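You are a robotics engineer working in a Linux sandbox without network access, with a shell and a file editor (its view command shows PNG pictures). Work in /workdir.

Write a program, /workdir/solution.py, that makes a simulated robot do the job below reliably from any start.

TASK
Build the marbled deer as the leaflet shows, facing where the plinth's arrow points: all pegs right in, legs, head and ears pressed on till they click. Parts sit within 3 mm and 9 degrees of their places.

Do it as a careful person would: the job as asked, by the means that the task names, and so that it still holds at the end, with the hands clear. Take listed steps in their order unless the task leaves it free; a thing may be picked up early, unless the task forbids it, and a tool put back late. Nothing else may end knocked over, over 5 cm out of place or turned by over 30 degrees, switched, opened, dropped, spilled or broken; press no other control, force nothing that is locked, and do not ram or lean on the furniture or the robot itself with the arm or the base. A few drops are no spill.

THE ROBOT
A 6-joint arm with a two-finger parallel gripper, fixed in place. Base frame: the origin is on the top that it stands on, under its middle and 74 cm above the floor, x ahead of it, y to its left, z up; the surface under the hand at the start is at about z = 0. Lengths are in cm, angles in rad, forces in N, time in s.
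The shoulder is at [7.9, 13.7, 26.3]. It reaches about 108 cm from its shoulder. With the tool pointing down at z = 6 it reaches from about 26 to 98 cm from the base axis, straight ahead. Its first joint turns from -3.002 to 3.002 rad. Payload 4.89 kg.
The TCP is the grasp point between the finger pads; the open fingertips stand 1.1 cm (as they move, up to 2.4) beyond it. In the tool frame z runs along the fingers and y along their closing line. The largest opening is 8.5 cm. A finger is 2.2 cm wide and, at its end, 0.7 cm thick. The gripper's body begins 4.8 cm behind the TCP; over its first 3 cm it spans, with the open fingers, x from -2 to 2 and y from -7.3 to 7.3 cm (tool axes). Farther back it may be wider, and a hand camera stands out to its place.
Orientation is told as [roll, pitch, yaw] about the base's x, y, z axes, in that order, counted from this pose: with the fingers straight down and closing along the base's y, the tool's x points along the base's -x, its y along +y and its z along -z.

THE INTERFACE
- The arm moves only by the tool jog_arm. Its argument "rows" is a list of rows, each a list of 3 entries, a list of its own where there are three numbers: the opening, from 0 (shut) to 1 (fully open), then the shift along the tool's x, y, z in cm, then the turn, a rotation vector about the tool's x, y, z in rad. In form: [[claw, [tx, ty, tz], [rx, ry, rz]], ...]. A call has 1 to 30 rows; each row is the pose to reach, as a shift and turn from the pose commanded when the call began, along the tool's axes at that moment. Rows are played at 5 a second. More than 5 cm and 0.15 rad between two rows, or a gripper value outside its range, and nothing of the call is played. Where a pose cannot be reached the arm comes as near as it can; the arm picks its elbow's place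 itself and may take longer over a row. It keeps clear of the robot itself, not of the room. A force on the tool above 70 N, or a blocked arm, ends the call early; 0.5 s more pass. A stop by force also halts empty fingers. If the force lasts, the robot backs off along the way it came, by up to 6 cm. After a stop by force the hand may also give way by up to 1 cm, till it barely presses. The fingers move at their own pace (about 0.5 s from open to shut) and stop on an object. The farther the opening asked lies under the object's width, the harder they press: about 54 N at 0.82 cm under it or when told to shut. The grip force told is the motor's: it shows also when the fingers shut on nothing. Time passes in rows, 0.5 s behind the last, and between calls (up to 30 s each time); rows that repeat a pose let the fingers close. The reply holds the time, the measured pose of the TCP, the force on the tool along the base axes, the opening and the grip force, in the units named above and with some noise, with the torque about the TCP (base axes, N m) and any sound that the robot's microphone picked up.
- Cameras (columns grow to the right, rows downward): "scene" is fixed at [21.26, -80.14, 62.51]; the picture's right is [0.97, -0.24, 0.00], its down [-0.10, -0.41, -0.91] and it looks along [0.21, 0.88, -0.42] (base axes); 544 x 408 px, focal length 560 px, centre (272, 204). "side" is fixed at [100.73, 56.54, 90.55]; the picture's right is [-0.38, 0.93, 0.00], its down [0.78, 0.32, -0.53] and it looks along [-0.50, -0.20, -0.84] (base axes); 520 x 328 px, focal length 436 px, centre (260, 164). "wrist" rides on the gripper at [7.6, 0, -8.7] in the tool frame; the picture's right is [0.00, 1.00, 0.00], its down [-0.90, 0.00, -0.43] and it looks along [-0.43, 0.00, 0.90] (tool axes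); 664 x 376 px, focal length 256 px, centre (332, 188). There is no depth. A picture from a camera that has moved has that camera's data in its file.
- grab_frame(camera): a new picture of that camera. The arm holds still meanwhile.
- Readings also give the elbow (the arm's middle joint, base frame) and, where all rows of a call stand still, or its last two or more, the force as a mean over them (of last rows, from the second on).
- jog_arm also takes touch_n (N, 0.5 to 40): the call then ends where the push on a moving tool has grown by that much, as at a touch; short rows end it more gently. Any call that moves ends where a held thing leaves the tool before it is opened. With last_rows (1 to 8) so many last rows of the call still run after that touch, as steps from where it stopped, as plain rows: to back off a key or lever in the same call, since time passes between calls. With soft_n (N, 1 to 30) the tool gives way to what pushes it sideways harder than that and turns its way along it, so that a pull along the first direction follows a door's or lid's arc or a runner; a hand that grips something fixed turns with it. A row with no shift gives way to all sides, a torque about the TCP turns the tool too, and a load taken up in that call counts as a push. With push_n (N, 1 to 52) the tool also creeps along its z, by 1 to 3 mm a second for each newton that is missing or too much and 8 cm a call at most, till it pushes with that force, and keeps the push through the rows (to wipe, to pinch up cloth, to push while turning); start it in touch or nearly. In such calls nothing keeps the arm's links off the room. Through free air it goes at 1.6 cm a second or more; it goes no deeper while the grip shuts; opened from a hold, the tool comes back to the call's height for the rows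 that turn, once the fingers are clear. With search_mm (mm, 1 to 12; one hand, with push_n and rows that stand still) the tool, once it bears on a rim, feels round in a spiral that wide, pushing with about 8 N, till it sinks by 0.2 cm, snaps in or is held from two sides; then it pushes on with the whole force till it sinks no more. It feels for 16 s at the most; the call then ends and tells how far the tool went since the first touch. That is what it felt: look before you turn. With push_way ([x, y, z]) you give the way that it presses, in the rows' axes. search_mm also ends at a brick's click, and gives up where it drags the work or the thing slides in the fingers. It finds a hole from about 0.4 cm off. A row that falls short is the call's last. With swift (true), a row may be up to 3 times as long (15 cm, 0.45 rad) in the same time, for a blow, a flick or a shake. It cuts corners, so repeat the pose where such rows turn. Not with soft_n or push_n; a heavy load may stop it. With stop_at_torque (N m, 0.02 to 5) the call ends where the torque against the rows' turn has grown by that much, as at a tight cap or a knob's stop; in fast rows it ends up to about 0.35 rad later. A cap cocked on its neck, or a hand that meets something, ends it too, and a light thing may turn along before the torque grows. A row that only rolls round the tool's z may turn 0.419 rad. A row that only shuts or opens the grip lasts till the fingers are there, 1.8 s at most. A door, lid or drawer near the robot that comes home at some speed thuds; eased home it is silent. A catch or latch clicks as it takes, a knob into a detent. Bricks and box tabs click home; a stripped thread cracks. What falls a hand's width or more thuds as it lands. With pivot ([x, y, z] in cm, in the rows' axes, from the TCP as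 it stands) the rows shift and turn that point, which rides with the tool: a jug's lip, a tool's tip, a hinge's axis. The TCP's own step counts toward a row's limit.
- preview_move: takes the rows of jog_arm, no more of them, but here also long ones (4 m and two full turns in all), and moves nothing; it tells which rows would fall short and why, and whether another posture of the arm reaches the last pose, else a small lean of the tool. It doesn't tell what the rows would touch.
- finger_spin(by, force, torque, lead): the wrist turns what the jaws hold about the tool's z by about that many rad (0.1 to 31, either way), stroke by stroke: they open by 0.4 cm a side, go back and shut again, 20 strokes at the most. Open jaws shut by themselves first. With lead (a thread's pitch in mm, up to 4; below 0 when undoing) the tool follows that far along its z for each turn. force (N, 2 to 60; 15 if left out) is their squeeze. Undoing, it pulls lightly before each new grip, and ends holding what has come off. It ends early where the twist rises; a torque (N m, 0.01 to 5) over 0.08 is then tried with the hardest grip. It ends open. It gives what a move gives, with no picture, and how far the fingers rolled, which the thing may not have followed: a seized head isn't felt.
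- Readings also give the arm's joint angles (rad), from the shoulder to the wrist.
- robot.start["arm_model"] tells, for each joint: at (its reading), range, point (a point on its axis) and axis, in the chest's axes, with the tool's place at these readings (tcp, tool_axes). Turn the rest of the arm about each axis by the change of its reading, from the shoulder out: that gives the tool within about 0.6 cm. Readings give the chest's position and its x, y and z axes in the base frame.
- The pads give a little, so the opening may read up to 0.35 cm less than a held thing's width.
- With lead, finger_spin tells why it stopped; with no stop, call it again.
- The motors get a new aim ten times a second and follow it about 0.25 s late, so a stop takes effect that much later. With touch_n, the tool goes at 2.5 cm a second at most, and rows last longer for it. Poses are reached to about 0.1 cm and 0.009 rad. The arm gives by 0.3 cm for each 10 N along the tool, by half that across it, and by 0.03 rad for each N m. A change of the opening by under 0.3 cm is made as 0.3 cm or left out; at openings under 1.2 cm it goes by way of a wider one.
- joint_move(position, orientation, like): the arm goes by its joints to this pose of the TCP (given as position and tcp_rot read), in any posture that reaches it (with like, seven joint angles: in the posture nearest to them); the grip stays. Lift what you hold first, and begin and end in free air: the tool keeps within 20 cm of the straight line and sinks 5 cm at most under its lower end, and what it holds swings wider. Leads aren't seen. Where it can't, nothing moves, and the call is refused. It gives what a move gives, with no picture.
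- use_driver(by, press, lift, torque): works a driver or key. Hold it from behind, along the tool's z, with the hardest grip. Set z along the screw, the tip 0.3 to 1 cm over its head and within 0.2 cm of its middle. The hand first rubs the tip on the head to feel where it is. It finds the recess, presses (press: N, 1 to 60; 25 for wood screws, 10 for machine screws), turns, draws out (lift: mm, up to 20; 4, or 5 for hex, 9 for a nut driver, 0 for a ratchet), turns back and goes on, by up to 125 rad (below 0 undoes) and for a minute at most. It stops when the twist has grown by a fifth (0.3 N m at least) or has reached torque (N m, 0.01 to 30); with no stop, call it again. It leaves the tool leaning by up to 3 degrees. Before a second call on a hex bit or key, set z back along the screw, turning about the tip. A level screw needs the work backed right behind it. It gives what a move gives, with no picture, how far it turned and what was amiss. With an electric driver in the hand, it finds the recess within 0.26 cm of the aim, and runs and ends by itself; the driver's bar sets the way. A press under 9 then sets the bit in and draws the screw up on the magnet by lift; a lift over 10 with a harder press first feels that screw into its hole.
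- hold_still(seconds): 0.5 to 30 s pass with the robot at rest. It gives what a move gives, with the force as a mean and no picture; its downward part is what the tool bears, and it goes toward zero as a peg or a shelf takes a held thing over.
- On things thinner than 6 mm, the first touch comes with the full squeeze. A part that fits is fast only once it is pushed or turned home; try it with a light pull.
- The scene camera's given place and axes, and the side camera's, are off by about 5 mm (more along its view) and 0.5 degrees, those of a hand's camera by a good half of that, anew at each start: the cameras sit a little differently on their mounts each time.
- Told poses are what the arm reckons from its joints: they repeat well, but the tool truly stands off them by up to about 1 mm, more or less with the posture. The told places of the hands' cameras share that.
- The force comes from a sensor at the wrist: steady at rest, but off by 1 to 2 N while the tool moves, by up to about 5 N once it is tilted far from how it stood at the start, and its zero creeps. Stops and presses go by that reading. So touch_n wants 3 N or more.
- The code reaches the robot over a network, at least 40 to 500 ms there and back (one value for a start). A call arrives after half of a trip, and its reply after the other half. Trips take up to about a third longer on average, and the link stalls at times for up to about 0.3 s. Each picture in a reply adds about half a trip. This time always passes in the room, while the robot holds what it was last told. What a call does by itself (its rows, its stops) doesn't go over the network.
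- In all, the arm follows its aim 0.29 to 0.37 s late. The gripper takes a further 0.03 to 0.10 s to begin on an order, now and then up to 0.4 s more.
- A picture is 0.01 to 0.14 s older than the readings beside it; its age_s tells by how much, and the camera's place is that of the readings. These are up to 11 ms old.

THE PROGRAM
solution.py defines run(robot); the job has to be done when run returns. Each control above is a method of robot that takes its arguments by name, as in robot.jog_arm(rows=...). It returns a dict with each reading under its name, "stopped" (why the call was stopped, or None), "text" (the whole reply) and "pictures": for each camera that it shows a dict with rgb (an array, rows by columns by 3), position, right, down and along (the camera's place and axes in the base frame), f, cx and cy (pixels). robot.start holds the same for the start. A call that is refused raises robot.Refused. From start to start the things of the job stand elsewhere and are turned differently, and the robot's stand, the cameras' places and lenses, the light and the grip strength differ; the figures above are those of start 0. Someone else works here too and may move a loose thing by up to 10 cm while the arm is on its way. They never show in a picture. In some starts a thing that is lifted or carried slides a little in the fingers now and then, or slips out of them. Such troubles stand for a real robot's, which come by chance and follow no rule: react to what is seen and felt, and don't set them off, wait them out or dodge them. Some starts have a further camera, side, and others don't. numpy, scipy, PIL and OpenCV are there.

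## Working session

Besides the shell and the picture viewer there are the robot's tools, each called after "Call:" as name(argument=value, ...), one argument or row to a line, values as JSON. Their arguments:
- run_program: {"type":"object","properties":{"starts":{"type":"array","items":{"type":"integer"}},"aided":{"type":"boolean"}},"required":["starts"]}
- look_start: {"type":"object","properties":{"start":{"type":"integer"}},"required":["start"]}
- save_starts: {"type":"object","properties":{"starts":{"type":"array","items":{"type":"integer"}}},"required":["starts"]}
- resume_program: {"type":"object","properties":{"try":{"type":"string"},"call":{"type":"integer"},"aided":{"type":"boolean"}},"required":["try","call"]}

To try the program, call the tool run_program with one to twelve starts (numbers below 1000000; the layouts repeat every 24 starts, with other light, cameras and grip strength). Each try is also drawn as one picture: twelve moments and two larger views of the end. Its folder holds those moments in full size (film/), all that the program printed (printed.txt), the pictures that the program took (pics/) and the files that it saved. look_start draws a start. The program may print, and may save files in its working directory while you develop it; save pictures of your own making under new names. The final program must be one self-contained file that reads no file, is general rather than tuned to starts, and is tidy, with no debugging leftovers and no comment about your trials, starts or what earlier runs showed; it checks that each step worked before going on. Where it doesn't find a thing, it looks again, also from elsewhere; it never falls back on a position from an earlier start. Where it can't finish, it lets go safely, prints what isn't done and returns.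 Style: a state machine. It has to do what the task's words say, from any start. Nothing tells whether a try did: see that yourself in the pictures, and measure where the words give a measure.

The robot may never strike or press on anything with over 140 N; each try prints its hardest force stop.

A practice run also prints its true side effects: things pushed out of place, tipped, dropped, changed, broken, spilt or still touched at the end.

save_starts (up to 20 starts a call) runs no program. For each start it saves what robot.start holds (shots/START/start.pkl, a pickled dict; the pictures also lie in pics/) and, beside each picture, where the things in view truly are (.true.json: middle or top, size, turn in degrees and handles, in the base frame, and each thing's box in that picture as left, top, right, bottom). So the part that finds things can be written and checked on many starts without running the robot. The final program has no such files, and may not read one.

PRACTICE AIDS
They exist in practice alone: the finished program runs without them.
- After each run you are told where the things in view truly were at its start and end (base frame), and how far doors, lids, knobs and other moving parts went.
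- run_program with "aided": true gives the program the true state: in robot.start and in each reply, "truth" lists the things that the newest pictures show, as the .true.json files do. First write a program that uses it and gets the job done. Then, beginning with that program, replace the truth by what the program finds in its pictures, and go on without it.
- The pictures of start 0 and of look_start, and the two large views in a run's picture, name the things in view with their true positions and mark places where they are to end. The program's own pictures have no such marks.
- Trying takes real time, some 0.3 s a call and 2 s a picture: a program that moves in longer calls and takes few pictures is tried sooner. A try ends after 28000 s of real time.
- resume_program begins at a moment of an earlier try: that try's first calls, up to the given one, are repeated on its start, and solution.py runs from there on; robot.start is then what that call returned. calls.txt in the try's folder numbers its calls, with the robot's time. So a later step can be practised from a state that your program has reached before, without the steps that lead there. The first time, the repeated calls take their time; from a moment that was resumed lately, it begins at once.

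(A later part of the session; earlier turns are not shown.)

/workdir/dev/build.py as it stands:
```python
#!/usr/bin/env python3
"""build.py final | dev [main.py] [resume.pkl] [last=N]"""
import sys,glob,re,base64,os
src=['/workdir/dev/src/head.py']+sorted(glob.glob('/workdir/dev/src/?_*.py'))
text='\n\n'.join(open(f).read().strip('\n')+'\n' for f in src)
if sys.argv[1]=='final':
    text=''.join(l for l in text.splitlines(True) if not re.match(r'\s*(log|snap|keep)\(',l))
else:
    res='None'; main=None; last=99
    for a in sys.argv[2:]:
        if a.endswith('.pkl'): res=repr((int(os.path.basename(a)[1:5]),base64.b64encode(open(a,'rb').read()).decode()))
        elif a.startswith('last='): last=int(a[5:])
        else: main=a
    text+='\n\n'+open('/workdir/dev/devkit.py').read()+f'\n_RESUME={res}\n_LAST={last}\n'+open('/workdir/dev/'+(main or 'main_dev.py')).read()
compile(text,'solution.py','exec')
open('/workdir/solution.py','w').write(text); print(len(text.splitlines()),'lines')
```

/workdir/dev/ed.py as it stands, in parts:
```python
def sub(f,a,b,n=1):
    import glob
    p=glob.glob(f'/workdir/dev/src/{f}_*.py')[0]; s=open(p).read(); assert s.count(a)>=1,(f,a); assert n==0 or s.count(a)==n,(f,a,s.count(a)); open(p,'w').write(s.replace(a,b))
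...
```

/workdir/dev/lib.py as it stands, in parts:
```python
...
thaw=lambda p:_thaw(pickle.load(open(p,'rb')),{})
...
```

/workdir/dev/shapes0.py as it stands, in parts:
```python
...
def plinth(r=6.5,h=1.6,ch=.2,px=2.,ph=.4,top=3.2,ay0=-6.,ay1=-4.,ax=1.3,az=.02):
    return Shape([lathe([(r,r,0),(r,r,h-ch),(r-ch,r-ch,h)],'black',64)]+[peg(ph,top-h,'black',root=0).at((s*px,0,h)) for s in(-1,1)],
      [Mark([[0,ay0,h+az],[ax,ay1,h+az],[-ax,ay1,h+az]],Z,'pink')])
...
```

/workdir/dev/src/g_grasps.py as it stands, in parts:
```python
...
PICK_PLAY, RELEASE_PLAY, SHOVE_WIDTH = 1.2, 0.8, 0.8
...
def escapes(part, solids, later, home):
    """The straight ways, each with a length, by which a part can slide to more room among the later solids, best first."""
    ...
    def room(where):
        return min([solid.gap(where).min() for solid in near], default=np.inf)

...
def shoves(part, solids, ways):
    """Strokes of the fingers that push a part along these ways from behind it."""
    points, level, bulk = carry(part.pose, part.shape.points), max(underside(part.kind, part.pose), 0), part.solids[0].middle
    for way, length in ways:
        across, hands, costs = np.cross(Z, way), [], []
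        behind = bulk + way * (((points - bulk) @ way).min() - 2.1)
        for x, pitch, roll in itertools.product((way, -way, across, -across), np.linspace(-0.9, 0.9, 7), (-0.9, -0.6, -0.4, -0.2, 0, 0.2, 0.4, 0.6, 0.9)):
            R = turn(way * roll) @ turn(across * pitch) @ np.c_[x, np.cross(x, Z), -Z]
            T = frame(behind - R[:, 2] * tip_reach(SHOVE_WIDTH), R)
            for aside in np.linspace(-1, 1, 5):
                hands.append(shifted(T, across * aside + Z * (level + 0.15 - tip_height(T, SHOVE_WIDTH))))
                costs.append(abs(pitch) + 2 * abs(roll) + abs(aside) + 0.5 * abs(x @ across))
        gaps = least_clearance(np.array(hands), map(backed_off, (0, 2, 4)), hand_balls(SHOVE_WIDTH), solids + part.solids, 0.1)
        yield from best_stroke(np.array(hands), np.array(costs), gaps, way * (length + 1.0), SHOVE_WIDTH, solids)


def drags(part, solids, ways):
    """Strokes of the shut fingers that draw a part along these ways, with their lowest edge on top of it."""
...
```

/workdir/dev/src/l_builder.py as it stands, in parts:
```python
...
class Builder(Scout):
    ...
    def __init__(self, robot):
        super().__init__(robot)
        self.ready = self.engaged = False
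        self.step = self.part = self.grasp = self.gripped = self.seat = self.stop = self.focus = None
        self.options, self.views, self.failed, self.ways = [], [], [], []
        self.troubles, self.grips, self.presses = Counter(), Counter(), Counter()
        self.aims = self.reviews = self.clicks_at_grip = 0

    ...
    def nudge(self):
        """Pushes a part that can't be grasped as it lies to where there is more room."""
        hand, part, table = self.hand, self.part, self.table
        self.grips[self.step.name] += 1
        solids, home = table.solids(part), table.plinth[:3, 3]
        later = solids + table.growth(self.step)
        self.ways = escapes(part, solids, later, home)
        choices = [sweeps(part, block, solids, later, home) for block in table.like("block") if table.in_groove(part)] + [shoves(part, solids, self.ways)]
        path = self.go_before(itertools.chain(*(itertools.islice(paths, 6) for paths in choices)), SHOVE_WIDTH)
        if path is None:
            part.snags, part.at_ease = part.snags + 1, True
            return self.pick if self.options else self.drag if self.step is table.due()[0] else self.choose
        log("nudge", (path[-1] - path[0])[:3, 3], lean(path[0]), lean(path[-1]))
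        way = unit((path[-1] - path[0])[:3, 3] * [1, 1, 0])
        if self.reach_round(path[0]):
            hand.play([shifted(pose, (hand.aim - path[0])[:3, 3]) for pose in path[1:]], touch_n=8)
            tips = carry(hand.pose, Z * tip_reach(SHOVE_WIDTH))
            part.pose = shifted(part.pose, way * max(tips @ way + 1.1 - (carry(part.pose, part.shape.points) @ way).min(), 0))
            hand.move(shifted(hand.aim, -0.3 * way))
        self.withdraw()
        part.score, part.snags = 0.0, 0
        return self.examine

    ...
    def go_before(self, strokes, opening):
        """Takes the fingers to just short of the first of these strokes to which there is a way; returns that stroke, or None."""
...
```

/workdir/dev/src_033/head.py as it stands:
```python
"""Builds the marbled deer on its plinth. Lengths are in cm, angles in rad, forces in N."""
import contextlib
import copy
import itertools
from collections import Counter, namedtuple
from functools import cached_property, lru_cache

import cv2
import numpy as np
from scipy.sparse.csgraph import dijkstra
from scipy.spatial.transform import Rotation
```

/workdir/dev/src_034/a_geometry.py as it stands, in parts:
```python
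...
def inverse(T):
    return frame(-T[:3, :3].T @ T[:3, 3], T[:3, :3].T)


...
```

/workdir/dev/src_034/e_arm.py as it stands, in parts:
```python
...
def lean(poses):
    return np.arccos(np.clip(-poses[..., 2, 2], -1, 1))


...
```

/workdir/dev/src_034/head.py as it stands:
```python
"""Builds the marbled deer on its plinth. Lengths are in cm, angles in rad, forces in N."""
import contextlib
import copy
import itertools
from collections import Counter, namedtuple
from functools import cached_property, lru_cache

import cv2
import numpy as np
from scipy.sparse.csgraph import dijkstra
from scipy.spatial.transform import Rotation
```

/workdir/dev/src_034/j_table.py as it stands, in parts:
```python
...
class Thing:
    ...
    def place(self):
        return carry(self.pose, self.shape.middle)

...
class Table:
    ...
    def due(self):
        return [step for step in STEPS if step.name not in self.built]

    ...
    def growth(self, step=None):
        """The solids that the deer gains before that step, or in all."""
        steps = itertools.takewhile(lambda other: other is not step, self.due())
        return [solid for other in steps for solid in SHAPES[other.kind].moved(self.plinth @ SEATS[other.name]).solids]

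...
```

```bash
cd /workdir; cat dev/src/k_scout.py
```

```text
# ---------------------------------------------------------------- looking round

ON_TABLE = np.array([1.0, 1.0, 0.1, 0.004, 0.004, 0.2])
ARM_ERROR = np.array([0.08, 0.08, 0.06, 0.003, 0.003, 0.004])
ABOVE_LEAFLET, LOOKOUT_HEIGHT = 32.0, 45.0
UNKNOWN_GROUND = box((-150, -150, 0), (150, 150, 9.5), "none")
SURE, DOUBTFUL = 0.75, 0.5


class Scout:
    """Moves the hand about, and finds out with its camera how things lie."""

    def __init__(self, robot):
        self.hand, self.table = Hand(robot), Table()
        self.held, self.wary, self.pads, self.unsure = None, True, [], set()

    def balls(self):
        """Balls that fill the open hand, or the hand and what it holds."""
        if self.held is None:
            return hand_balls(FULL_WIDTH)
        return np.r_[hand_balls(self.hand.width), [np.r_[solid.middle, 0.9 * solid.radius] for solid in self.held.solids]]

    def obstacles(self):
        """What the hand has to keep clear of: while it is wary, a part may be anywhere on the table."""
        return self.table.solids() + [UNKNOWN_GROUND] * self.wary

    def travel(self, T, opening=FULL_WIDTH, then=()):
        """Goes to T if there is a free way and the poses after it are in reach, and returns whether it did; empty fingers go to that opening."""
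        hand, empty = self.hand, self.held is None
        floor = LOOKOUT_HEIGHT - 4 if self.table.leaflet is None else 12.5 * empty
        poses = route(hand.aim, T, hand_balls(opening) if empty else self.balls(), self.obstacles(), floor)
        if poses is None or not hand.reaches(poses + list(then)):
            log("no way", poses is not None)
            return False
        hand.opening = opening if empty else hand.opening
        hand.go(poses)
        return True

    def travel_to_any(self, poses):
        """Goes to the first of the poses to which there is a way, if need be after climbing out of a narrow place; returns whether it did."""
        return any(map(self.travel, poses)) or len(poses) > 0 and self.climb(30) and any(map(self.travel, poses))

    def climb(self, height):
        """Works the hand upward from wherever it is; returns whether it has moved."""
        poses = climb(self.hand.aim, height, self.balls(), self.obstacles())
        if len(poses) > 1:
            self.hand.go(poses, touch_n=6)
        return len(poses) > 1

    def rise(self, height):
        """Lifts the hand to at least that height and points it down."""
        here = self.hand.aim
        if here[2, 3] > height - 0.5 and lean(here) < 0.8:
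            return
        poses = [shifted(upright(here, max(height, here[2, 3]) + up), inward(here[:3, 3]) * by) for by in (0, 6, 12, 22) for up in (0, 8, 16)]
        if not any(self.travel(pose) for pose in itertools.compress(poses, clearance(poses, self.balls(), self.obstacles()) > 1.5)):
            self.climb(height)

    def look(self):
        view = self.hand.look()
        return view.behind(arm_screens(view.holder)[:-1] if self.held is None else [solid.moved(view.holder) for solid in self.held.solids])

    def look_at(self, place, distance, earlier=(), slant=0.0, screens=(), towards=None):
        """A picture of a place, from another side than the earlier views or along towards."""
        mount = self.hand.camera.mount
        poses, distances, slants = viewpoints(place, distance + np.array([0, 3, 7, 13, 22]), (-0.4, 0, 0.25, 0.5, 0.75), mount)
        gaps = clearance(poses, self.balls(), self.obstacles())
        sights = (poses @ mount)[:, :3, 2]
        cost = 0.25 * np.abs(np.nan_to_num(joints(poses)) - joints(self.hand.aim)).max(1) + 0.15 * (distances - distance) + 1.5 * np.abs(slants - slant)
        for view in earlier:
            cost += 3 * ramp(sights @ unit(place - view.pose[:3, 3]), 0.8, 1.0)
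        if towards is not None:
            cost += 6 * (1 - sights @ towards)
        some = sorted(np.flatnonzero(gaps > 1.2), key=lambda i: cost[i])[:60]
        poses = poses[sorted(some, key=lambda i: cost[i] + 4 * hidden_share((poses[i] @ mount)[:3, 3], place, 1.5, screens))[:8]]
        if not self.travel_to_any(poses):
            raise NoWay("there is no way to a place to look from")
        return self.look()

    # ------------------------------------------------------------ the fixtures

    def hover(self, place):
        """Takes the hand high above a place, or near there."""
        above = frame(place * [1, 1, 0] + LOOKOUT_HEIGHT * Z, turn(Z * polar(place)[1]) @ HAND_DOWN)
        if not self.travel_to_any([shifted(above, inward(place) * by) for by in (0, 5, 10, 16)]):
            raise NoWay("the plinth seems out of reach")

    def look_round(self):
        """Three pictures to all sides of the hand, and those of the fixed cameras."""
        hand, views, q = self.hand, [], joints(self.hand.aim)
        for roll in np.array([2.1, 0, -2.1]) * np.sign(q[5] + 1e-6):
            hand.go(by_joints(hand.aim, links(np.r_[q[:5], roll][None])[0][0]))
            views.append(self.look())
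        return views + [hand.look_from(name) for name in hand.fixed_cameras]

    def find_fixtures(self):
        """Finds the plinth, the leaflet and the wall; returns the pictures taken."""
        hand, table = self.hand, self.table
        if hand.aim[2, 3] < ABOVE_LEAFLET:
            hand.feel(Z * (ABOVE_LEAFLET - hand.aim[2, 3]), 6, 0.5)
        self.climb(LOOKOUT_HEIGHT)
        self.find_pads()
        views = self.look_round()
        place, vote = find_dark_disc(views)
        log("disc", place, vote)
        if vote < 0.4:
            raise Trouble("the plinth is not in sight")
        self.hover(place)
        views = [view for view in views if view.camera is hand.camera] + self.look_round()
        matches = recognise(["plinth"], place, views, [], tries=6)
        leaflet, vote = find_leaflet(views, place)
        log("plinth", matches[0].score, matches[0].pose[:3, 3], "leaflet", leaflet.score, vote)
        if not matches or vote < 0.3:
            raise Trouble("the plinth and the leaflet can't be made out")
        table.plinth, table.leaflet = matches[0].pose, Thing("leaflet", leaflet.pose)
        table.walls = [box((-25, 12, 0), (80, 40, 150), "none").moved(leaflet.pose)]
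        for side in (-1, 1):
            views.append(self.look_at(carry(leaflet.pose, (10 * side, 5, 22)), 35, slant=0.6, towards=leaflet.pose[:3, :3] @ unit([0, 1, -0.6])))
        leaflet, vote = find_leaflet(views, place)
        wall, wall_vote = find_wall(views, leaflet.pose)
        log("leaflet", leaflet.score, vote, "wall", wall_vote, twist(leaflet.pose, wall)[[1, 5]])
        table.leaflet.pose = leaflet.pose
        if wall_vote > 0.1:
            table.walls = [box((-150, -0.5, 0), (150, 40, 150), "none").moved(wall)]
        return [view for view in views if view.camera is hand.camera]

    def find_pads(self):
        """Finds roughly where the camera truly sits, from how the pads show in it."""
        hand, camera, self.pads, found = self.hand, self.hand.camera, [], []
        for width in (2.5, FULL_WIDTH):
            hand.set_opening(width)
            view = hand.look().bare
            view.screens = []
            self.pads.append([pad_shape(hand.width), np.eye(4), [view], [0.01] * 3 + [1e-3] * 3])
        for offset in itertools.product((0, -0.25, 0.25, -0.5, 0.5), (0, -0.3, 0.3), (0, -0.45, 0.45)):
            camera.mount = camera.told @ frame(offset)
            calibrate(camera, [[shape, np.eye(4), views, spread] for shape, _, views, spread in self.pads], (6, 4, 3, 2, 1.5, 1))
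            found.append((np.mean([fit(shape, T, views, spread, (1,)).score for shape, T, views, spread in self.pads]), camera.mount))
        camera.mount = max(found, key=lambda entry: entry[0])[1]
        log("pads", max(entry[0] for entry in found), twist(camera.told, camera.mount))

    def calibrate(self, distance, earlier):
        """Finds where the camera truly sits, from the pads and from the plinth seen from all sides."""
        hand, table, views = self.hand, self.table, []
        for slant in (0, 0, 0, 0.4):
            views.append(self.look_at(carry(table.plinth, 1.6 * Z), distance, views, slant, table.surroundings()))
        screened = [view.behind(table.surroundings()) for view in views + earlier]
        start = recognise(["plinth"], table.plinth[:3, 3], views, table.surroundings(), tries=6, most_views=4)[0].pose
        start, arrow = along_arrow(fit(table.deer(), start, screened, ON_TABLE, WIDE).pose, screened)
        start = fit(table.deer(), start, screened, ON_TABLE, WIDE).pose
        plinth = [table.deer(), shifted(start, -Z * start[2, 3]), screened, [1, 1, 0.004, 0.003, 0.003, 0.2]]
        calibrate(hand.camera, self.pads + [plinth], NEAR + FINE)
        result = fit(table.deer(), plinth[1], screened, ON_TABLE, FINE)
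        log("camera", twist(hand.camera.told, hand.camera.mount), "plinth", result.score, result.pose[:3, 3], "arrow", arrow)
        snap("calib", [(v, table.deer(), result.pose) for v in screened[:4]])
        if min(result.score, arrow) < DOUBTFUL:
            raise Trouble("the plinth and its arrow can't be made out")
        table.plinth = result.pose
        return views

    def match_deer(self, start, views, spread, widths):
        """Fits the plinth and the parts that are surely on it to these views."""
        table = self.table
        sure, doubted = ([name for name in table.built if (name in self.unsure) == doubt] for doubt in (False, True))
        return fit(table.deer(sure), start, views, spread, widths, table.surroundings() + table.deer(doubted).moved(start).solids)

    def follow_plinth(self):
        """Makes sure that the plinth still stands where it did, and finds it anew if it has been moved."""
        table, screens = self.table, self.table.surroundings()
        views = [self.look_at(table.plinth[:3, 3], 32, slant=0.5, screens=screens)]
        if self.match_deer(table.plinth, views, ARM_ERROR, NEAR).score > DOUBTFUL + 0.1:
            return
        self.hover(table.plinth[:3, 3])
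        place, views = find_dark_disc(self.look_round())[0], []
        if np.linalg.norm(place - table.plinth[:3, 3]) > 15:
            place = table.plinth[:3, 3]
        for _ in range(3):
            views.append(self.look_at(place, 32 if len(table.built) > 3 else 22, views, 0.4, screens))
        places = [table.plinth[:3, 3]] + [match.pose[:3, 3] for match in recognise(["plinth"], place, views, screens, tries=6)[:2]]
        starts = [frame(place, turn(Z * angle) @ table.plinth[:3, :3]) for place in places for angle in (0, -0.3, 0.3, -0.6, 0.6, -0.9, 0.9)]
        best = max((self.match_deer(start, views, ON_TABLE, WIDE + FINE) for start in starts), key=lambda result: result.score)
        log("plinth anew", best.score, twist(table.plinth, best.pose))
        if best.score < DOUBTFUL:
            raise Trouble("the deer can't be made out")
        table.plinth = best.pose

    def look_round_deer(self):
        """Pictures of the deer from four sides; notes it if they show that the plinth has shifted."""
        table, views, screens = self.table, [], self.table.surroundings()
        middle = carry(table.plinth, Z * table.deer().points[:, 2].max() / 2)
        for side in np.arange(4) * np.pi / 2 + np.pi / 4:
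            with contextlib.suppress(NoWay):
                views.append(self.look_at(middle, 25, views, 0.7, screens, table.plinth[:3, :3] @ turn(Z * side) @ unit([1, 0, -0.6])))
        if not views:
            raise NoWay("there is no way to look at the deer")
        result = self.match_deer(table.plinth, views, ON_TABLE, WIDE + FINE)
        shift, angle = apart(table.plinth, result.pose)
        log("round deer", result.score, shift, angle)
        if result.score > DOUBTFUL + 0.1 and (shift > 0.2 or angle > 0.03):
            table.plinth = result.pose
        return views

    # ------------------------------------------------------------ the loose things

    def make_out(self, kinds, place, views, screens, **options):
        """The best matches at a place; next to the block or the plinth a part may be raised and turned anyhow."""
        matches = recognise(kinds, place, views, screens, **options)
        for rests, enough in ((raised, 0.9), (tumbled, 0.8)):
            best = max([match.score for match in matches], default=0)
            if kinds != ["block"] and best < enough and (self.table.is_uneven(place) or rests is tumbled and 0.35 < best < 0.65):
                matches += recognise(kinds, place, views, screens, rests, **options)
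        return sorted(matches, key=merit, reverse=True)

    def identify(self, colour, place, views):
        """Notes the thing of that colour at a place, if there is one; adds pictures until two near ones show it."""
        table = self.table
        kinds = sorted({kind for kind in table.wanted() if MAIN_COLOUR[kind] == colour})
        screens, radius = table.solids(), min(SHAPES[kind].radius for kind in kinds)
        for _ in range(2):
            near = [view for view in views if np.linalg.norm(view.pose[:3, 3] - place) < 28 + 2 * radius]
            near = [patch.view for patch in best_patches(place, radius, near, screens, 2)] if near else []
            if len(near) < 2 or unit(place - near[0].pose[:3, 3]) @ unit(place - near[1].pose[:3, 3]) > 0.93:
                views.append(self.look_at(place, 20 + radius, near[:1], screens=screens))
        matches = self.make_out(kinds, place, views, screens)
        log("spot", colour, place.round(), [(m.kind, round(float(m.score), 2), round(float(m.pose[2, 2]), 1)) for m in matches[:2]])
        if matches and matches[0].score > DOUBTFUL - (0.25 if table.in_groove(matches[0]) else 0.1):
            table.add(Thing(*matches[0]))

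    def sort_out(self, views, tried, least_vote):
        """Goes through the spots of colour that nothing known explains, while things of that colour are missing or in doubt."""
        table, ground = self.table, self.table.ground(0.6)
        for colour in SIGNS:
            while any(MAIN_COLOUR[kind] == colour for kind in table.missing(SURE)):
                needed = least_vote if any(MAIN_COLOUR[kind] == colour for kind in table.missing(DOUBTFUL)) else 0.65
                places = [place for place, vote in find_spots(views, colour, ground, table.explaining(colour)) if vote > needed
                          and all(other != colour or np.linalg.norm((place - where)[:2]) > 2 for other, where in tried)]
                if not places:
                    break
                tried.append((colour, places[0]))
                with contextlib.suppress(NoWay):
                    self.identify(colour, places[0], views)

    def search(self, views, focus, thorough=False):
        """Finds the missing things, if thorough also those in doubt: in these views, then in new ones farther and farther from the focus."""
        table, tried = self.table, []
        places = table.ground(4) + Z
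        places = places[np.argsort(np.linalg.norm(places - focus, axis=1))]
        while True:
            self.sort_out(views, tried, 0.3 if thorough else 0.45)
            screens = table.solids()
            seen = sum(view.shows(places, screens) * (np.linalg.norm(places - view.pose[:3, 3], axis=1) < 60) for view in views)
            places = places[np.zeros(len(places)) + seen < 2]
            if not len(places) or not table.missing(thorough * (DOUBTFUL + 0.15)):
                return
            log("search", places[0].round(), table.missing(0))
            with contextlib.suppress(NoWay):
                for _ in range(2):
                    views.append(self.look_at(places[0], 32, views[-1:], slant=-0.4, screens=screens))
            places = places[np.linalg.norm(places - places[0], axis=1) > 14]

    def look_again(self, focus, thorough):
        """Looks round a place anew, forgets the things that have gone from where they were, and finds the missing ones."""
        table, views, gone = self.table, [], []
        for _ in range(3):
            views.append(self.look_at(focus * [1, 1, 0], 33, views, slant=-0.2, screens=table.deer_solids()))
        for thing in list(table.things):
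            screens = table.solids(thing)
            patches = best_patches(thing.place, thing.shape.radius + 2, views, screens, 2)
            if len(patches) == 2 and np.linalg.norm((thing.place - focus)[:2]) < 25:
                result = refine(thing.kind, thing.pose, [patch.view for patch in patches], screens, FINE)
                if judge(thing.kind, result, patches).score < 0.45:
                    log("gone", thing.kind)
                    table.things.remove(thing)
                    gone.append(Thing(thing.kind, thing.pose, 0.0))
        self.search(views, focus, thorough)
        for thing in gone:
            table.add(thing)
        self.wary = False

    def inspect(self, part):
        """Looks closely at a loose part until it is clear what it is and how it lies; returns the pictures."""
        table, place = self.table, part.place
        screens, distance = table.solids(part), 12.5 + 0.9 * part.shape.radius
        kinds = sorted({kind for kind in table.wanted() if MAIN_COLOUR[kind] == MAIN_COLOUR[part.kind]} | {part.kind})
        views = [self.look_at(place, distance, screens=screens)]
        if part.score > DOUBTFUL and refine(part.kind, part.pose, views, screens, WIDE).score < 0.3:
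            table.things.remove(part)
            raise Trouble(f"the {part.kind} is no longer where it was")
        hints, front = [part], heading(part.pose[:3, 1] if abs(part.pose[2, 1]) < 0.7 else part.pose[:3, 0])
        for side in (None, front, front + np.pi, front + np.pi / 2):
            towards = None if side is None else turn(Z * side) @ unit([1, 0, -0.7])
            views.append(self.look_at(place, distance, views, 0.3 if side is None else 0.6, screens, towards))
            matches = self.make_out(kinds, place, views, screens, most_views=len(views), hints=hints)
            best = matches[0] if matches else Match(part.kind, part.pose, 0.0)
            rivals = [match for match in matches if differ(match, best)][:1]
            log("inspect", best.kind, best.score, best.pose[2].round(2), [(m.kind, round(float(m.score), 2), round(float(m.pose[2, 2]), 1)) for m in rivals])
            if best.score < 0.3 or best.score > SURE and all((merit(best) - merit(rival)) * len(views) > 0.16 for rival in rivals):
                break
            hints = [best] + rivals
        snap("inspect", [(v, SHAPES[best.kind], best.pose, screens) for v in views])
        table.things.remove(part)
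        if best.score < DOUBTFUL - 0.2 * table.in_groove(best):
            raise Trouble(f"the {part.kind} can't be made out where it was")
        part.kind, part.pose, part.score = best.kind, best.pose, 1 + best.score
        table.add(part)
        for thing in table.things:
            if thing is not part and min(solid.gap(part.place) for solid in thing.solids) < 8:
                result = refine(thing.kind, thing.pose, views, table.solids(thing), WIDE)
                log("   next to", thing.kind, result.score, result.seen, twist(thing.pose, result.pose).round(2))
                thing.pose = result.pose if result.score > 0.65 and result.seen > 100 else thing.pose
        return views
```

```bash
cd /workdir; awk -F'[][]' '$2>=772 && $2<=786' runs/036_start165/calls.log | cut -c1-330; cat > /tmp/t11.py <<'E'
exec(open('/workdir/dev/lib.py').read())
b=thaw('/workdir/runs/036_start165/k0762_left_ear.pkl')
t=b.table
part=[p for p in t.things if p.kind=='left ear'][0]
print(part.pose, t.leaflet.pose, t.plinth, [ (x.kind,x.place.round(1)) for x in t.things])
print('in leaflet axes', inverse(t.leaflet.pose)@part.pose)
step=t.due()[0]
solids=t.solids(part); later=solids+t.growth(step)
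ways=escapes(part,solids,later,t.plinth[:3,3])
print([(w.round(2),l) for w,l in ways[:8]])
for p in itertools.islice(shoves(part,solids,ways),6): print('shove',(p[-1]-p[0])[:3,3],lean(p[0]),p[0][:3,:3].T.round(2).tolist(), p[0][:3,3])
for p in itertools.islice(drags(part,solids,ways),4): print('drag',(p[-1]-p[0])[:3,3],lean(p[0]),p[0][:3,:3].T.round(2).tolist())
E
OMP_NUM_THREADS=1 python3 /tmp/t11.py
```

```text
[774] t=2036.5 jog_arm 20  p=[12.62, 51.41, 11.95] F=[-0.5, 2.0, -2.1] M=[-0.21, 0.19, 0.22] w=0.84 g=0.0  
[775] t=2038.8 jog_arm 6  p=[13.12, 51.9, 4.75] F=[-0.7, 2.4, -2.4] M=[-0.14, 0.25, 0.25] w=0.84 g=0.1  
[776] t=2040.2 jog_arm 1  p=[13.12, 51.89, 4.75] F=[-0.67, 2.4, -2.28] M=[-0.16, 0.24, 0.28] w=0.84 g=0.0  
[777] t=2041.6 jog_arm 1  p=[13.05, 51.97, 4.62] F=[-0.4, 2.5, -2.1] M=[-0.17, 0.24, 0.27] w=0.84 g=0.1  
[778] t=2046.0 jog_arm 16 {'touch_n': 6} p=[9.74, 52.55, 2.69] F=[-0.1, 2.1, -2.4] M=[-0.13, 0.28, 0.23] w=0.84 g=0.0  
[779] t=2051.1 jog_arm 20 {'touch_n': 8} p=[13.77, 45.58, 2.68] F=[-1.2, 2.6, -2.5] M=[-0.17, 0.23, 0.26] w=0.84 g=0.2  
[780] t=2052.4 jog_arm 1  p=[13.61, 45.89, 2.69] F=[-0.4, 2.0, -3.4] M=[-0.12, 0.4, 0.21] w=0.84 g=0.1  
[781] t=2055.0 jog_arm 7  p=[16.98, 45.2, 4.74] F=[-0.6, 2.7, -2.5] M=[-0.18, 0.27, 0.28] w=0.84 g=0.1  
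[783] t=2059.0 jog_arm 12  p=[11.49, 42.81, 5.13] F=[0.0, 1.1, 0.3] M=[-0.14, -0.01, 0.0] w=8.53 g=0.0  
[786] t=2065.3 jog_arm 19  p=[12.61, 42.28, 5.28] F=[0.4, 1.1, -0.2] M=[-0.14, 0.06, 0.02] w=8.53 g=0.1  
[[-0.51   0.134  0.85   8.497]
 [-0.847  0.094 -0.523 49.813]
 [-0.15  -0.987  0.065  0.681]
 [ 0.     0.     0.     1.   ]] [[-0.084 -0.996  0.006 -3.242]
 [ 0.996 -0.084  0.001 59.798]
 [-0.     0.006  1.     0.502]
 [ 0.     0.     0.     1.   ]] [[-0.094  0.996  0.    13.538]
 [-0.996 -0.094 -0.001 61.749]
 [-0.001 -0.001  1.    -0.008]
 [ 0.     0.     0.     1.   ]] [('block', array([19.3, 84.9,  1.2])), ('antler', array([15.9, 83. ,  4.4])), ('antler', array([16.1, 87.3,  4.4])), ('right ear', array([15.5, 74.9,  3. ])), ('muzzle', array([34.9, 68.7,  1.3])), ('left ear', array([ 8.9, 48.3,  0.6]))]
in leaflet axes [[ -0.801   0.083  -0.593 -10.942]
 [  0.579  -0.147  -0.802 -10.852]
 [ -0.154  -0.986   0.07    0.248]
 [  0.      0.      0.      1.   ]]
[(array([ 0.77, -0.64,  0.  ]), 13), (array([ 0.94, -0.34,  0.  ]), 13), (array([ 0.64, -0.77,  0.  ]), 13), (array([ 0.98, -0.17,  0.  ]), 13), (array([1., 0., 0.]), 13), (array([ 0.77, -0.64,  0.  ]), 7), (array([0.98, 0.17, 0.  ]), 13), (array([ 0.64, -0.77,  0.  ]), 9)]
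shove [ 4.    -6.928  0.   ] 1.0320773266756327 [[0.03, -0.94, -0.35], [-0.54, -0.31, 0.78], [-0.84, 0.17, -0.51]] [ 9.632 52.599  2.666]
shove [  6.    -10.392   0.   ] 1.0320773266756327 [[0.03, -0.94, -0.35], [-0.54, -0.31, 0.78], [-0.84, 0.17, -0.51]] [ 9.632 52.599  2.666]
shove [ 5.   -8.66  0.  ] 1.0320773266756327 [[0.03, -0.94, -0.35], [-0.54, -0.31, 0.78], [-0.84, 0.17, -0.51]] [ 9.632 52.599  2.666]
shove [  7.    -12.124   0.   ] 1.0320773266756327 [[0.03, -0.94, -0.35], [-0.54, -0.31, 0.78], [-0.84, 0.17, -0.51]] [ 9.632 52.599  2.666]
shove [  4.788 -13.156  -0.   ] 0.6000000000000001 [[0.28, -0.78, -0.56], [-0.94, -0.34, 0.0], [-0.19, 0.53, -0.83]] [ 8.977 51.883  2.804]
shove [ 3.42  -9.397  0.   ] 0.6000000000000001 [[0.28, -0.78, -0.56], [-0.94, -0.34, 0.0], [-0.19, 0.53, -0.83]] [ 8.977 51.883  2.804]
drag [ 9.959 -8.356  0.   ] 0.0 [[-0.5, -0.87, 0.0], [-0.87, 0.5, 0.0], [0.0, 0.0, -1.0]]
drag [12.216 -4.446  0.   ] 0.0 [[-0.5, -0.87, 0.0], [-0.87, 0.5, 0.0], [0.0, 0.0, -1.0]]
drag [ 8.356 -9.959  0.   ] 0.0 [[-0.5, -0.87, 0.0], [-0.87, 0.5, 0.0], [0.0, 0.0, -1.0]]
drag [12.803 -2.257  0.   ] 0.0 [[-0.5, -0.87, 0.0], [-0.87, 0.5, 0.0], [0.0, 0.0, -1.0]]
```

View /workdir/runs/036_start165/s0772_inspect.jpg

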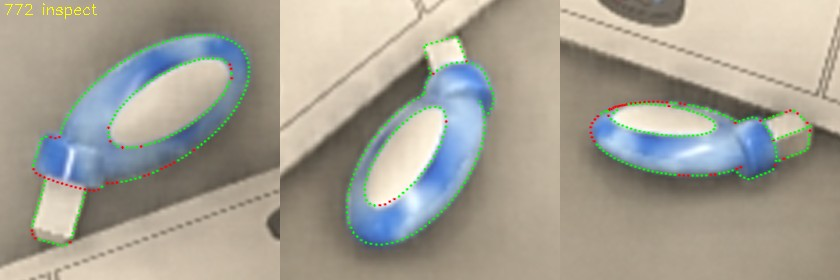

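```bash
cd /workdir; grep -A1 -H "\] nudge\|\] drag" runs/0[23][0-9]_*/log.txt | grep -v "^--" | cut -c6-150 | sed 's/.log.txt//' | head -70
```

```text
020_start69:[481] nudge [0. 4. 0.] 0.0
020_start69-[491] inspect left ear 0.823 [-0.27  0.95  0.13  0.62] [('right ear', 0.6, 0.1)]
020_start69:[507] nudge [-0.695  3.939  0.   ] 0.6
020_start69-[517] inspect left ear 0.881 [-0.19  0.98  0.07  0.66] [('right ear', 0.62, -0.2)]
020_start69:[519] nudge [-0.695  3.939  0.   ] 0.629
020_start69-[528] inspect left ear 0.887 [-0.05  1.   -0.04  0.53] [('right ear', 0.63, -0.1)]
020_start75:[574] nudge [ -2.084 -11.818   0.   ] 0.359
020_start75-[585] inspect right ear 0.683 [ 0.07  1.   -0.01  0.6 ] [('right ear', 0.51, 0.3)]
020_start75:[595] nudge [-0. -8.  0.] 0.495
020_start75-[605] inspect right ear 0.345 [-0.15  0.99  0.02  0.51] [('right ear', 0.27, 0.2)]
021_start73:[472] nudge [ 3.759 -1.368  0.   ] 0.6
021_start73-[483] inspect left ear 0.921 [-0.19  0.98  0.07  0.66] [('right ear', 0.66, -0.2)]
021_start73:[568] nudge [3.759 1.368 0.   ] 0.359
021_start73-[577] inspect left ear 0.97 [-0.22  0.97  0.11  0.65] [('right ear', 0.74, -0.2)]
024_start101:[100] nudge [-4.788 13.156  0.   ] 0.3
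024_start101-[112] inspect right ear 0.197 [0.16 0.98 0.12 0.66] [('right ear', 0.19, 0.5)]
025_start125:[107] nudge [-4.788 13.156  0.   ] 0.3
025_start125-[121] inspect right ear 0.016 [ 0.04 -1.   -0.06  0.81] [('left ear', 0.02, -0.0)]
025_start125:[152] nudge [ 3.064 -2.571  0.   ] 0.4
025_start125-[165] inspect left ear 0.858 [-0.19  0.98  0.08  0.6 ] [('right ear', 0.59, -0.2)]
026_start122:[95] nudge [ -8.999 -10.725   0.   ] 0.3
026_start122-[108] inspect left ear 0.896 [-0.23  0.97  0.09  0.62] [('right ear', 0.65, -0.2)]
026_start122:[112] nudge [-7.713 -9.193  0.   ] 0.359
026_start122-[123] inspect left ear 0.932 [-0.22  0.97  0.1   0.6 ] [('right ear', 0.66, -0.2)]
026_start123:[193] nudge [-1.389 -7.878  0.   ] 0.0
026_start123-[205] inspect right ear 0.913 [0.19 0.98 0.08 0.61] [('left ear', 0.63, -0.1)]
027_start122:[120] nudge [ -8.999 -10.725   0.   ] 0.3
027_start122-[133] inspect left ear 0.909 [-0.22  0.97  0.1   0.56] [('right ear', 0.59, -0.1)]
027_start122:[137] nudge [-7.713 -9.193  0.   ] 0.359
027_start122-[148] inspect left ear 0.943 [-0.22  0.97  0.1   0.6 ] [('right ear', 0.65, -0.2)]
027_start132:[722] nudge [ 2.431 13.787  0.   ] 0.6
027_start132-[735] inspect head 0.856 [0. 0. 1. 0.] [('head', 0.84, 1.0)]
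028_start139:[98] nudge [-13.787   2.431   0.   ] 0.0
028_start139-[111] inspect left ear 0.909 [-0.21  0.97  0.09  0.63] [('right ear', 0.62, -0.2)]
028_start140:[97] nudge [ -4.788 -13.156   0.   ] 0.629
028_start140-[112] inspect left ear 0.855 [-0.21  0.97  0.1   0.62] [('right ear', 0.57, -0.2)]
031_start136:[147] nudge [ 2.052 -5.638  0.   ] 0.662
031_start136-[159] inspect collar 0.073 [0.   0.   1.   0.03] [('collar', 0.05, 1.0)]
031_start136:[214] nudge [ 1.736 -9.848  0.   ] 0.495
031_start136-[227] inspect collar 0.822 [-0.   -0.    1.   -0.02] [('collar', 0.73, 1.0)]
031_start140:[102] nudge [ -4.788 -13.156   0.   ] 0.629
031_start140-[116] inspect left ear 0.846 [-0.22  0.97  0.1   0.64] [('right ear', 0.54, 0.1)]
031_start144:[1088] nudge [3.464 2.    0.   ] 0.3
031_start144-[1102] inspect antler 0.598 [-0.83  0.49  0.26  0.76] [('antler', 0.5, 0.1)]
031_start146:[129] nudge [ -8.999 -10.725   0.   ] 0.3
031_start146-[143] inspect left ear 0.888 [-0.2   0.97  0.09  0.61] [('left ear', 0.55, -0.1)]
031_start146:[145] nudge [-7.713 -9.193  0.   ] 0.2
031_start146-[157] inspect left ear 0.943 [ 0.14  0.97 -0.2   0.71] [('right ear', 0.7, 0.1)]
032_start144:[901] nudge [-10.066  -5.668  -0.029] 0.248 0.248
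032_start144-[913] inspect antler 0.777 [-0.04  1.   -0.04  0.99] [('antler', 0.51, 0.0)]
032_start144:[915] nudge [-7.712 -4.346 -0.028] 0.247 0.247
032_start144-[927] inspect antler 0.733 [ 0.06  1.   -0.05  0.59] [('antler', 0.31, 0.4)]
033_start147:[101] nudge [-1.389 -7.878 -0.   ] 0.4 0.4
033_start147-[104]    ! stopped in row 21: the force on the tool passed its limit at 70 N (the readings  ['stops so far: 1, the hardest a
033_start149:[103] nudge [-2.736  7.518 -0.   ] 0.3 0.3
033_start149-[116] inspect left ear 0.872 [-0.21  0.97  0.1   0.63] [('right ear', 0.61, -0.2)]
033_start149:[595] nudge [ 3.064 -2.571  0.   ] 0.4 0.4
033_start149-[608] inspect left ear 0.952 [ 0.13  0.97 -0.19  0.71] [('right ear', 0.68, 0.1)]
033_start149:[742] nudge [ -6.    -10.392   0.   ] 0.495 0.495
033_start149-[753] inspect right ear 0.0 [ 0.01 -1.   -0.06  0.7 ] [('right ear', 0.0, 0.0)]
033_start149:[794] nudge [-6.428 -7.66  -0.   ] 0.495 0.495
033_start149-[805] inspect right ear 0.001 [ 0.01 -1.   -0.04  0.7 ] [('right ear', 0.0, -0.0)]
033_start149:[848] nudge [-7.66  -6.428 -0.   ] 0.629 0.629
033_start149-[859] inspect right ear 0.856 [ 0.13 -0.99  0.04  0.66] [('right ear', 0.47, -0.1)]
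033_start170:[142] nudge [ -8.999 -10.725  -0.   ] 0.3 0.3
033_start170-[155] inspect right ear 0.635 [0.07 0.98 0.17 0.34] [('right ear', 0.51, -0.3)]
035_start156:[124] nudge [-6.928 -4.     0.   ] 0.2 0.2
035_start156-[135] inspect right ear 0.919 [0.2  0.98 0.1  0.6 ] [('left ear', 0.74, -0.2)]
035_start156:[137] nudge [-5.196 -3.     0.   ] 0.0 0.0
035_start156-[148] inspect right ear 0.882 [0.18 0.98 0.09 0.58] [('left ear', 0.68, -0.2)]
```

```bash
cd /workdir; cat > /tmp/e2.py <<'E'
from ed import *
sub('l','''        """Pushes a part that can't be grasped as it lies to where there is more room."""
        hand, part, table = self.hand, self.part, self.table
        self.grips[self.step.name] += 1
''','''        """Pushes a part that can't be grasped as it lies to where there is more room; where that did not take, it turns to other means."""
        hand, part, table = self.hand, self.part, self.table
        self.grips[self.step.name] += 1
        misses = sum(np.linalg.norm(part.place - place) < 2.5 for place in self.nudged_from)
        self.nudged_from.append(part.place)
''')
sub('l','''        path = self.go_before(itertools.chain(*(itertools.islice(paths, 6) for paths in choices)), SHOVE_WIDTH)
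''','''        strokes = itertools.chain(*(itertools.islice(paths, misses, misses + 6) for paths in choices))
        path = None if misses % 2 else self.go_before(strokes, SHOVE_WIDTH)
''')
sub('l','self.options, self.views, self.failed, self.ways = [], [], [], []','self.options, self.views, self.failed, self.ways, self.nudged_from = [], [], [], [], []')
sub('g','''            for aside in np.linspace(-1, 1, 5):
                hands.append''','''            for aside in np.linspace(-1, 1, 5) if lean(T) < 0.95 else ():
                hands.append''')
E
PYTHONPATH=dev python3 /tmp/e2.py; grep -n "def place" -B1 -A3 dev/src/j_table.py; cat dev/main_dev.py; grep -n "_thaw" -A22 dev/devkit.py | head -70
```

```text
20-    @property
21:    def place(self):
22-        return carry(self.pose, self.shape.middle)
23-
24-    @property
def run(robot):
    if _RESUME:
        _STATE['n'] = _RESUME[0]
        import base64
        b = _thaw(_pickle.loads(base64.b64decode(_RESUME[1])), {}); b.hand.robot = _Recorder(robot); b.step = None
        for p in b.pads: p[2] = []
        first = b.choose
    else:
        b = Builder(_Recorder(robot)); first = b.survey
    if _LAST < 99: del STEPS[_LAST:]
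    globals()["MOST_TROUBLES"] = 7
    b.run(first)
    log('END', round(_time.time() - _STATE['t0']), dict(b.troubles), sorted(b.unsure))
55:def _thaw(o, seen):
56:    if isinstance(o, tuple) and o and isinstance(o[0], str) and o[0] == '@nt': return globals()[o[1]](*[_thaw(x, seen) for x in o[2]])
57-    if isinstance(o, tuple) and o and isinstance(o[0], str) and o[0] == '@obj':
58-        if o[3] not in seen:
59:            x = seen[o[3]] = object.__new__(globals()[o[1]]); x.__dict__.update(_thaw(o[2], seen))
60-        return seen[o[3]]
61:    if isinstance(o, list): return [_thaw(x, seen) for x in o]
62-    if isinstance(o, Counter): return o
63:    if isinstance(o, dict): return {k: _thaw(v, seen) for k, v in o.items()}
64-    return o
65-def truth_things(truth):
66-    out = []
67-    for t in truth:
68-        kind = {'collar': 'collar', 'ear': 'left ear'}.get(t['name'].split()[-1], t['name'].split()[-1])
69-        if kind not in SHAPES: continue
70-        R = turn(Z * np.radians(t['yaw'])); sh = SHAPES[kind]
71-        if t['tilt'] > 20: R = R @ turn(X * np.pi / 2)
72-        T = frame(np.array(t['centre']) - R @ sh.middle, R)
73-        if kind == 'leaflet': T = frame(np.array(t['centre']) * [1, 1, 0], R)
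74-        if t['tilt'] == 0 and kind != 'antler': T[2, 3] = 0
75-        out.append(Thing(kind, T))
76-    return out
```

```bash
cd /workdir; sed -i "s/        first = b.choose/        b.__dict__.setdefault('nudged_from', [])\n        first = b.choose/" dev/main_dev.py; python3 dev/build.py dev runs/036_start165/k0762_left_ear.pkl
```

```text
2910 lines
```

Call:
resume_program(
  try="036_start165",
  call=762,
)

```text
start 165: the program ran to its end; ended at 4045 s after 802 calls; force stops 0; side effects: none; picture: runs/037_start165/film.png
truly, at the start (base frame, cm): deer plinth middle [13.5, 61.7, 1.6], turned -95.0 degrees; deer body middle [10.7, 46.8, 4.6], turned -2.0 degrees; bell collar middle [27.2, 35.3, 0.6], turned 29.0 degrees; deer antler middle [15.9, 82.8, 4.3], turned 88.0 degrees; deer arm middle [19.9, 82.0, 3.1], turned 171.0 degrees; deer antler middle [16.1, 87.3, 4.3], turned -92.0 degrees; deer arm middle [8.6, 81.9, 2.7], turned 9.0 degrees; deer muzzle middle [34.8, 68.6, 1.3], turned 172.0 degrees; deer tail middle [35.2, 84.7, 1.0], turned 170.0 degrees; deer leg middle [26.2, 52.9, 1.6], turned 152.0 degrees; deer leg middle [40.7, 46.7, 1.6], turned -55.0 degrees; deer head middle [13.5, 31.2, 3.4], turned 154.0 degrees; deer ear middle [15.5, 74.9, 3.0], turned 88.0 degrees; deer ear middle [9.4, 76.0, 0.5], turned -70.0 degrees; leaflet middle [-5.3, 60.0, 13.3], turned 90.0 degrees
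truly, at the end (base frame, cm): deer plinth middle [13.5, 61.8, 1.6], turned -96.0 degrees; deer body middle [13.5, 61.8, 10.6], turned -96.0 degrees; bell collar middle [13.1, 61.9, 13.2], turned -97.0 degrees; deer antler middle [13.3, 59.8, 22.6], turned -98.0 degrees; deer arm middle [14.1, 66.2, 8.9], turned 84.0 degrees; deer antler middle [13.9, 63.8, 22.6], turned 82.0 degrees; deer arm middle [13.0, 57.4, 8.9], turned -96.0 degrees; deer muzzle middle [10.3, 62.2, 16.2], turned -97.0 degrees; deer tail middle [16.8, 61.4, 8.1], turned -96.0 degrees; deer leg middle [12.8, 59.7, 4.5], turned -97.0 degrees; deer leg middle [13.3, 63.9, 4.5], turned -96.0 degrees; deer head middle [13.6, 61.8, 16.9], turned -98.0 degrees; deer ear middle [14.2, 66.0, 21.1], turned -97.0 degrees; deer ear middle [13.0, 57.6, 21.2], turned -99.0 degrees; leaflet middle [-3.1, 59.6, 13.3], turned 95.0 degrees; parts block middle [19.2, 84.9, 1.2], turned 88.0 degrees
left ear: the fingers did not close on the left ear as they should
muzzle: the muzzle is not in its place
muzzle: the muzzle can't be made out where it was
The deer is built.
```

```bash
cd /workdir; grep -v "touch\|probe\|in hand\|next to\|deer 0\|no way" runs/037_start165/log.txt | cut -c1-170 | head -120
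```

```text
[762] ===== left ear  440
[769] inspect left ear 0.891 [-0.15 -0.99  0.07  0.66] [('right ear', 0.83, 0.1)]
[772] inspect left ear 0.861 [-0.15 -0.99  0.07  0.62] [('right ear', 0.78, 0.1)]
[772] stopover inf inf False
[777] nudge [  4.788 -13.156   0.   ] 0.6 0.6
[787] inspect left ear 0.863 [-0.24 -0.96  0.13  0.59] [('right ear', 0.78, 0.1)]
[787] stopover inf 15.229 [-0.85 -0.21  0.49  1.63]
[789] grasp 5.7 width 5.168 line [0.5 0.  0.9] along [ 0.3  0.9 -0.2] lean 0.076
[790] before grip 0.915 151.0 [-0.     0.004  0.023]
[796] gripped 0.002
[814] inspect left ear 0.857 [-0.23 -0.96  0.12  0.62] [('right ear', 0.83, 0.1)]
[819] inspect left ear 0.838 [-0.24 -0.96  0.12  0.6 ] [('right ear', 0.81, 0.1)]
[824] inspect left ear 0.832 [-0.23 -0.96  0.12  0.58] [('right ear', 0.81, 0.1)]
[828] inspect left ear 0.84 [-0.24 -0.96  0.12  0.58] [('right ear', 0.81, 0.1)]
[828] stopover 6.547 13.902 [-0.75  0.31 -0.58  3.77]
[832] grasp 6.5 width 2.058 line [-0.7  0.2  0.6] along [-0.4  0.6 -0.7] lean 0.939
[833] before grip 0.982 138.0 [0.052 0.    0.079]
[839]    ! stopped in row 7: the held thing left the tool; the commanded pose is now the me []
[840] gripped -0.938
[840] TROUBLE pick the fingers did not close on the left ear as they should
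[863] NOT ON left ear
[874] gone left ear
[874] spot blue [39. 42.  1.] [('left ear', 0.87, 0.1), ('left ear', 0.87, 0.1)]
[874] search [54. 54.  1.] []
[880] search [22. 54.  1.] []
[887] search [38. 18.  1.] []
[893] search [34. 70.  1.] []
[900] search [18. 22.  1.] []
[906] search [14. 66.  1.] []
[913] search [22. 78.  1.] []
[919] search [58. 86.  1.] []
[927] search [-6. 38.  1.] []
[935] search [22. 94.  1.] []
[942] search [ 2. 82.  1.] []
[948] search [-18.  82.   1.] []
[961] inspect left ear 0.861 [-0.15 -0.99  0.07  0.64] [('right ear', 0.83, 0.1)]
[964] inspect left ear 0.83 [-0.15 -0.99  0.07  0.58] [('right ear', 0.79, 0.1)]
[968] inspect left ear 0.819 [-0.15 -0.99  0.07  0.57] [('right ear', 0.77, 0.1)]
[968] stopover inf 14.075 [-0.75  0.31 -0.58  3.77]
[973] grasp 6.4 width 2.099 line [ 0.7 -0.1 -0.7] along [0.6 0.5 0.6] lean 0.994
[974] before grip 0.939 143.0 [-0.054  0.005 -0.061]
[981] gripped -0.139
[1000] inspect left ear 0.914 [ 0.13  0.97 -0.19  0.7 ] [('right ear', 0.59, -0.2)]
[1000] stopover 7.118 6.44 [ 0.13  0.97 -0.19  0.78]
[1003] grasp 7.1 width 2.099 line [ 0.7 -0.1 -0.7] along [-0.6 -0.6 -0.5] lean 0.933
[1004] before grip 0.989 97.0 [0.032 0.003 0.055]
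[1011] gripped -0.059
[1013] SLID
[1046] push 20 -0.023
[1047]    !  ['heard: snap']
[1047] push 30 -0.223
[1054] ===== right ear  1159
[1061] inspect right ear 0.781 [ 0.08 -0.01  1.    1.98] [('right ear', 0.45, 0.0)]
[1065] grasp 0.6 width 1.222 line [-0. -1. -0.] along [-0.2  0.  -1. ] lean 0.095
[1066] before grip 0.927 73.0 [-0.022  0.011  0.003]
[1071] gripped -0.062
[1089]    !  ['heard: snap']
[1089] push 20 -0.273
[1096] ===== left antler  1281
[1103] inspect antler 0.826 [ 0.   -0.    1.    1.89] [('antler', 0.32, 1.0)]
[1106] grasp 0.5 width 0.95 line [0. 1. 0.] along [-0.2  0.  -1. ] lean 0.171
[1107] before grip 0.883 95.0 [ 0.05  -0.043  0.005]
[1111] gripped 0.04
[1113] SLID
[1124] SLID
[1169] ===== right antler  1463
[1175] inspect antler 0.826 [0.   0.   1.   1.95] [('antler', 0.43, 1.0)]
[1177] grasp 0.6 width 0.95 line [-0. -1. -0.] along [ 0.  0. -1.] lean 0.001
[1178] before grip 0.899 94.0 [0.003 0.006 0.001]
[1183] gripped 0.04
[1193] SLID
[1219] ===== muzzle  1626
[1225] inspect muzzle 0.852 [-0.    0.    1.    0.01] [('muzzle', 0.81, -1.0)]
[1227] grasp 1.0 width 3.639 line [1. 0. 0.] along [ 0.   0.3 -0.9] lean 0.35
[1228] before grip 0.992 98.0 [ 0.002 -0.068 -0.001]
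[1235] gripped -0.079
[1289]    !  ['heard: thud']
[1302] TROUBLE check the muzzle is not in its place
[1318] NOT ON muzzle
[1330] spot white [ 8. 69.  2.] [('muzzle', 0.74, 0.1), ('muzzle', 0.73, 0.1)]
[1330] spot white [10. 70.  3.] [('muzzle', 0.22, 0.2), ('muzzle', 0.21, 0.3)]
[1337] inspect muzzle 0.749 [ 0.88 -0.46  0.12  1.39] [('muzzle', 0.73, -0.1)]
[1342] inspect muzzle 0.702 [ 0.88 -0.46  0.12  1.4 ] [('muzzle', 0.67, -0.1)]
[1346] inspect muzzle 0.672 [ 0.88 -0.47  0.12  1.4 ] [('muzzle', 0.63, -0.1)]
[1349] inspect muzzle 0.665 [ 0.88 -0.47  0.12  1.4 ] [('muzzle', 0.62, -0.1)]
[1349] stopover inf inf False
[1353] drag [1.71  4.698 0.   ] 0.6
[1365] inspect muzzle 0.43 [ 0.   -0.    1.   -0.06] [('muzzle', 0.37, 1.0)]
[1369] inspect muzzle 0.459 [ 0.   -0.    1.   -0.04] [('muzzle', 0.38, 1.0)]
[1373] inspect muzzle 0.517 [ 0.  -0.   1.  -0.1] [('muzzle', 0.46, 1.0)]
[1379] inspect muzzle 0.497 [ 0.   -0.    1.   -0.09] [('muzzle', 0.45, 1.0)]
[1379] TROUBLE examine the muzzle can't be made out where it was
[1400] NOT ON muzzle
[1410] spot white [13. 71.  2.] [('muzzle', 0.78, 1.0), ('muzzle', 0.78, 1.0)]
[1417] inspect muzzle 0.755 [-0.  0.  1.  0.] [('muzzle', 0.74, -1.0)]
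[1422] inspect muzzle 0.735 [-0.  0.  1. -0.] [('muzzle', 0.71, -1.0)]
[1426] inspect muzzle 0.713 [-0.   -0.    1.   -0.01] [('muzzle', 0.7, -1.0)]
[1429] inspect muzzle 0.715 [-0.    0.    1.   -0.01] [('muzzle', 0.69, -1.0)]
[1429] stopover inf 6.625 [-0.  0.  1.  0.]
[1431] grasp 5.3 width 3.99 line [-0. -1. -0.] along [-0.5  0.  -0.9] lean 0.525
[1432] before grip 0.971 66.0 [ 0.038 -0.004 -0.003]
[1437] gripped 0.01
[1439] SLID
[1454] inspect muzzle 0.871 [ 0.    0.    1.   -0.02] [('muzzle', 0.78, -1.0)]
[1457] grasp 1.0 width 3.639 line [1. 0. 0.] along [ 0.   0.3 -0.9] lean 0.35
[1458] before grip 0.986 100.0 [ 0.006 -0.055 -0.001]
[1465] gripped -0.079
[1513] poked 0.202 [-1.5, 2.2, 2.0]
[1542] poked 0.222 [-0.8, 0.5, -1.4]
[1564] END 2614 {'left ear': 3, 'muzzle': 2} []
```

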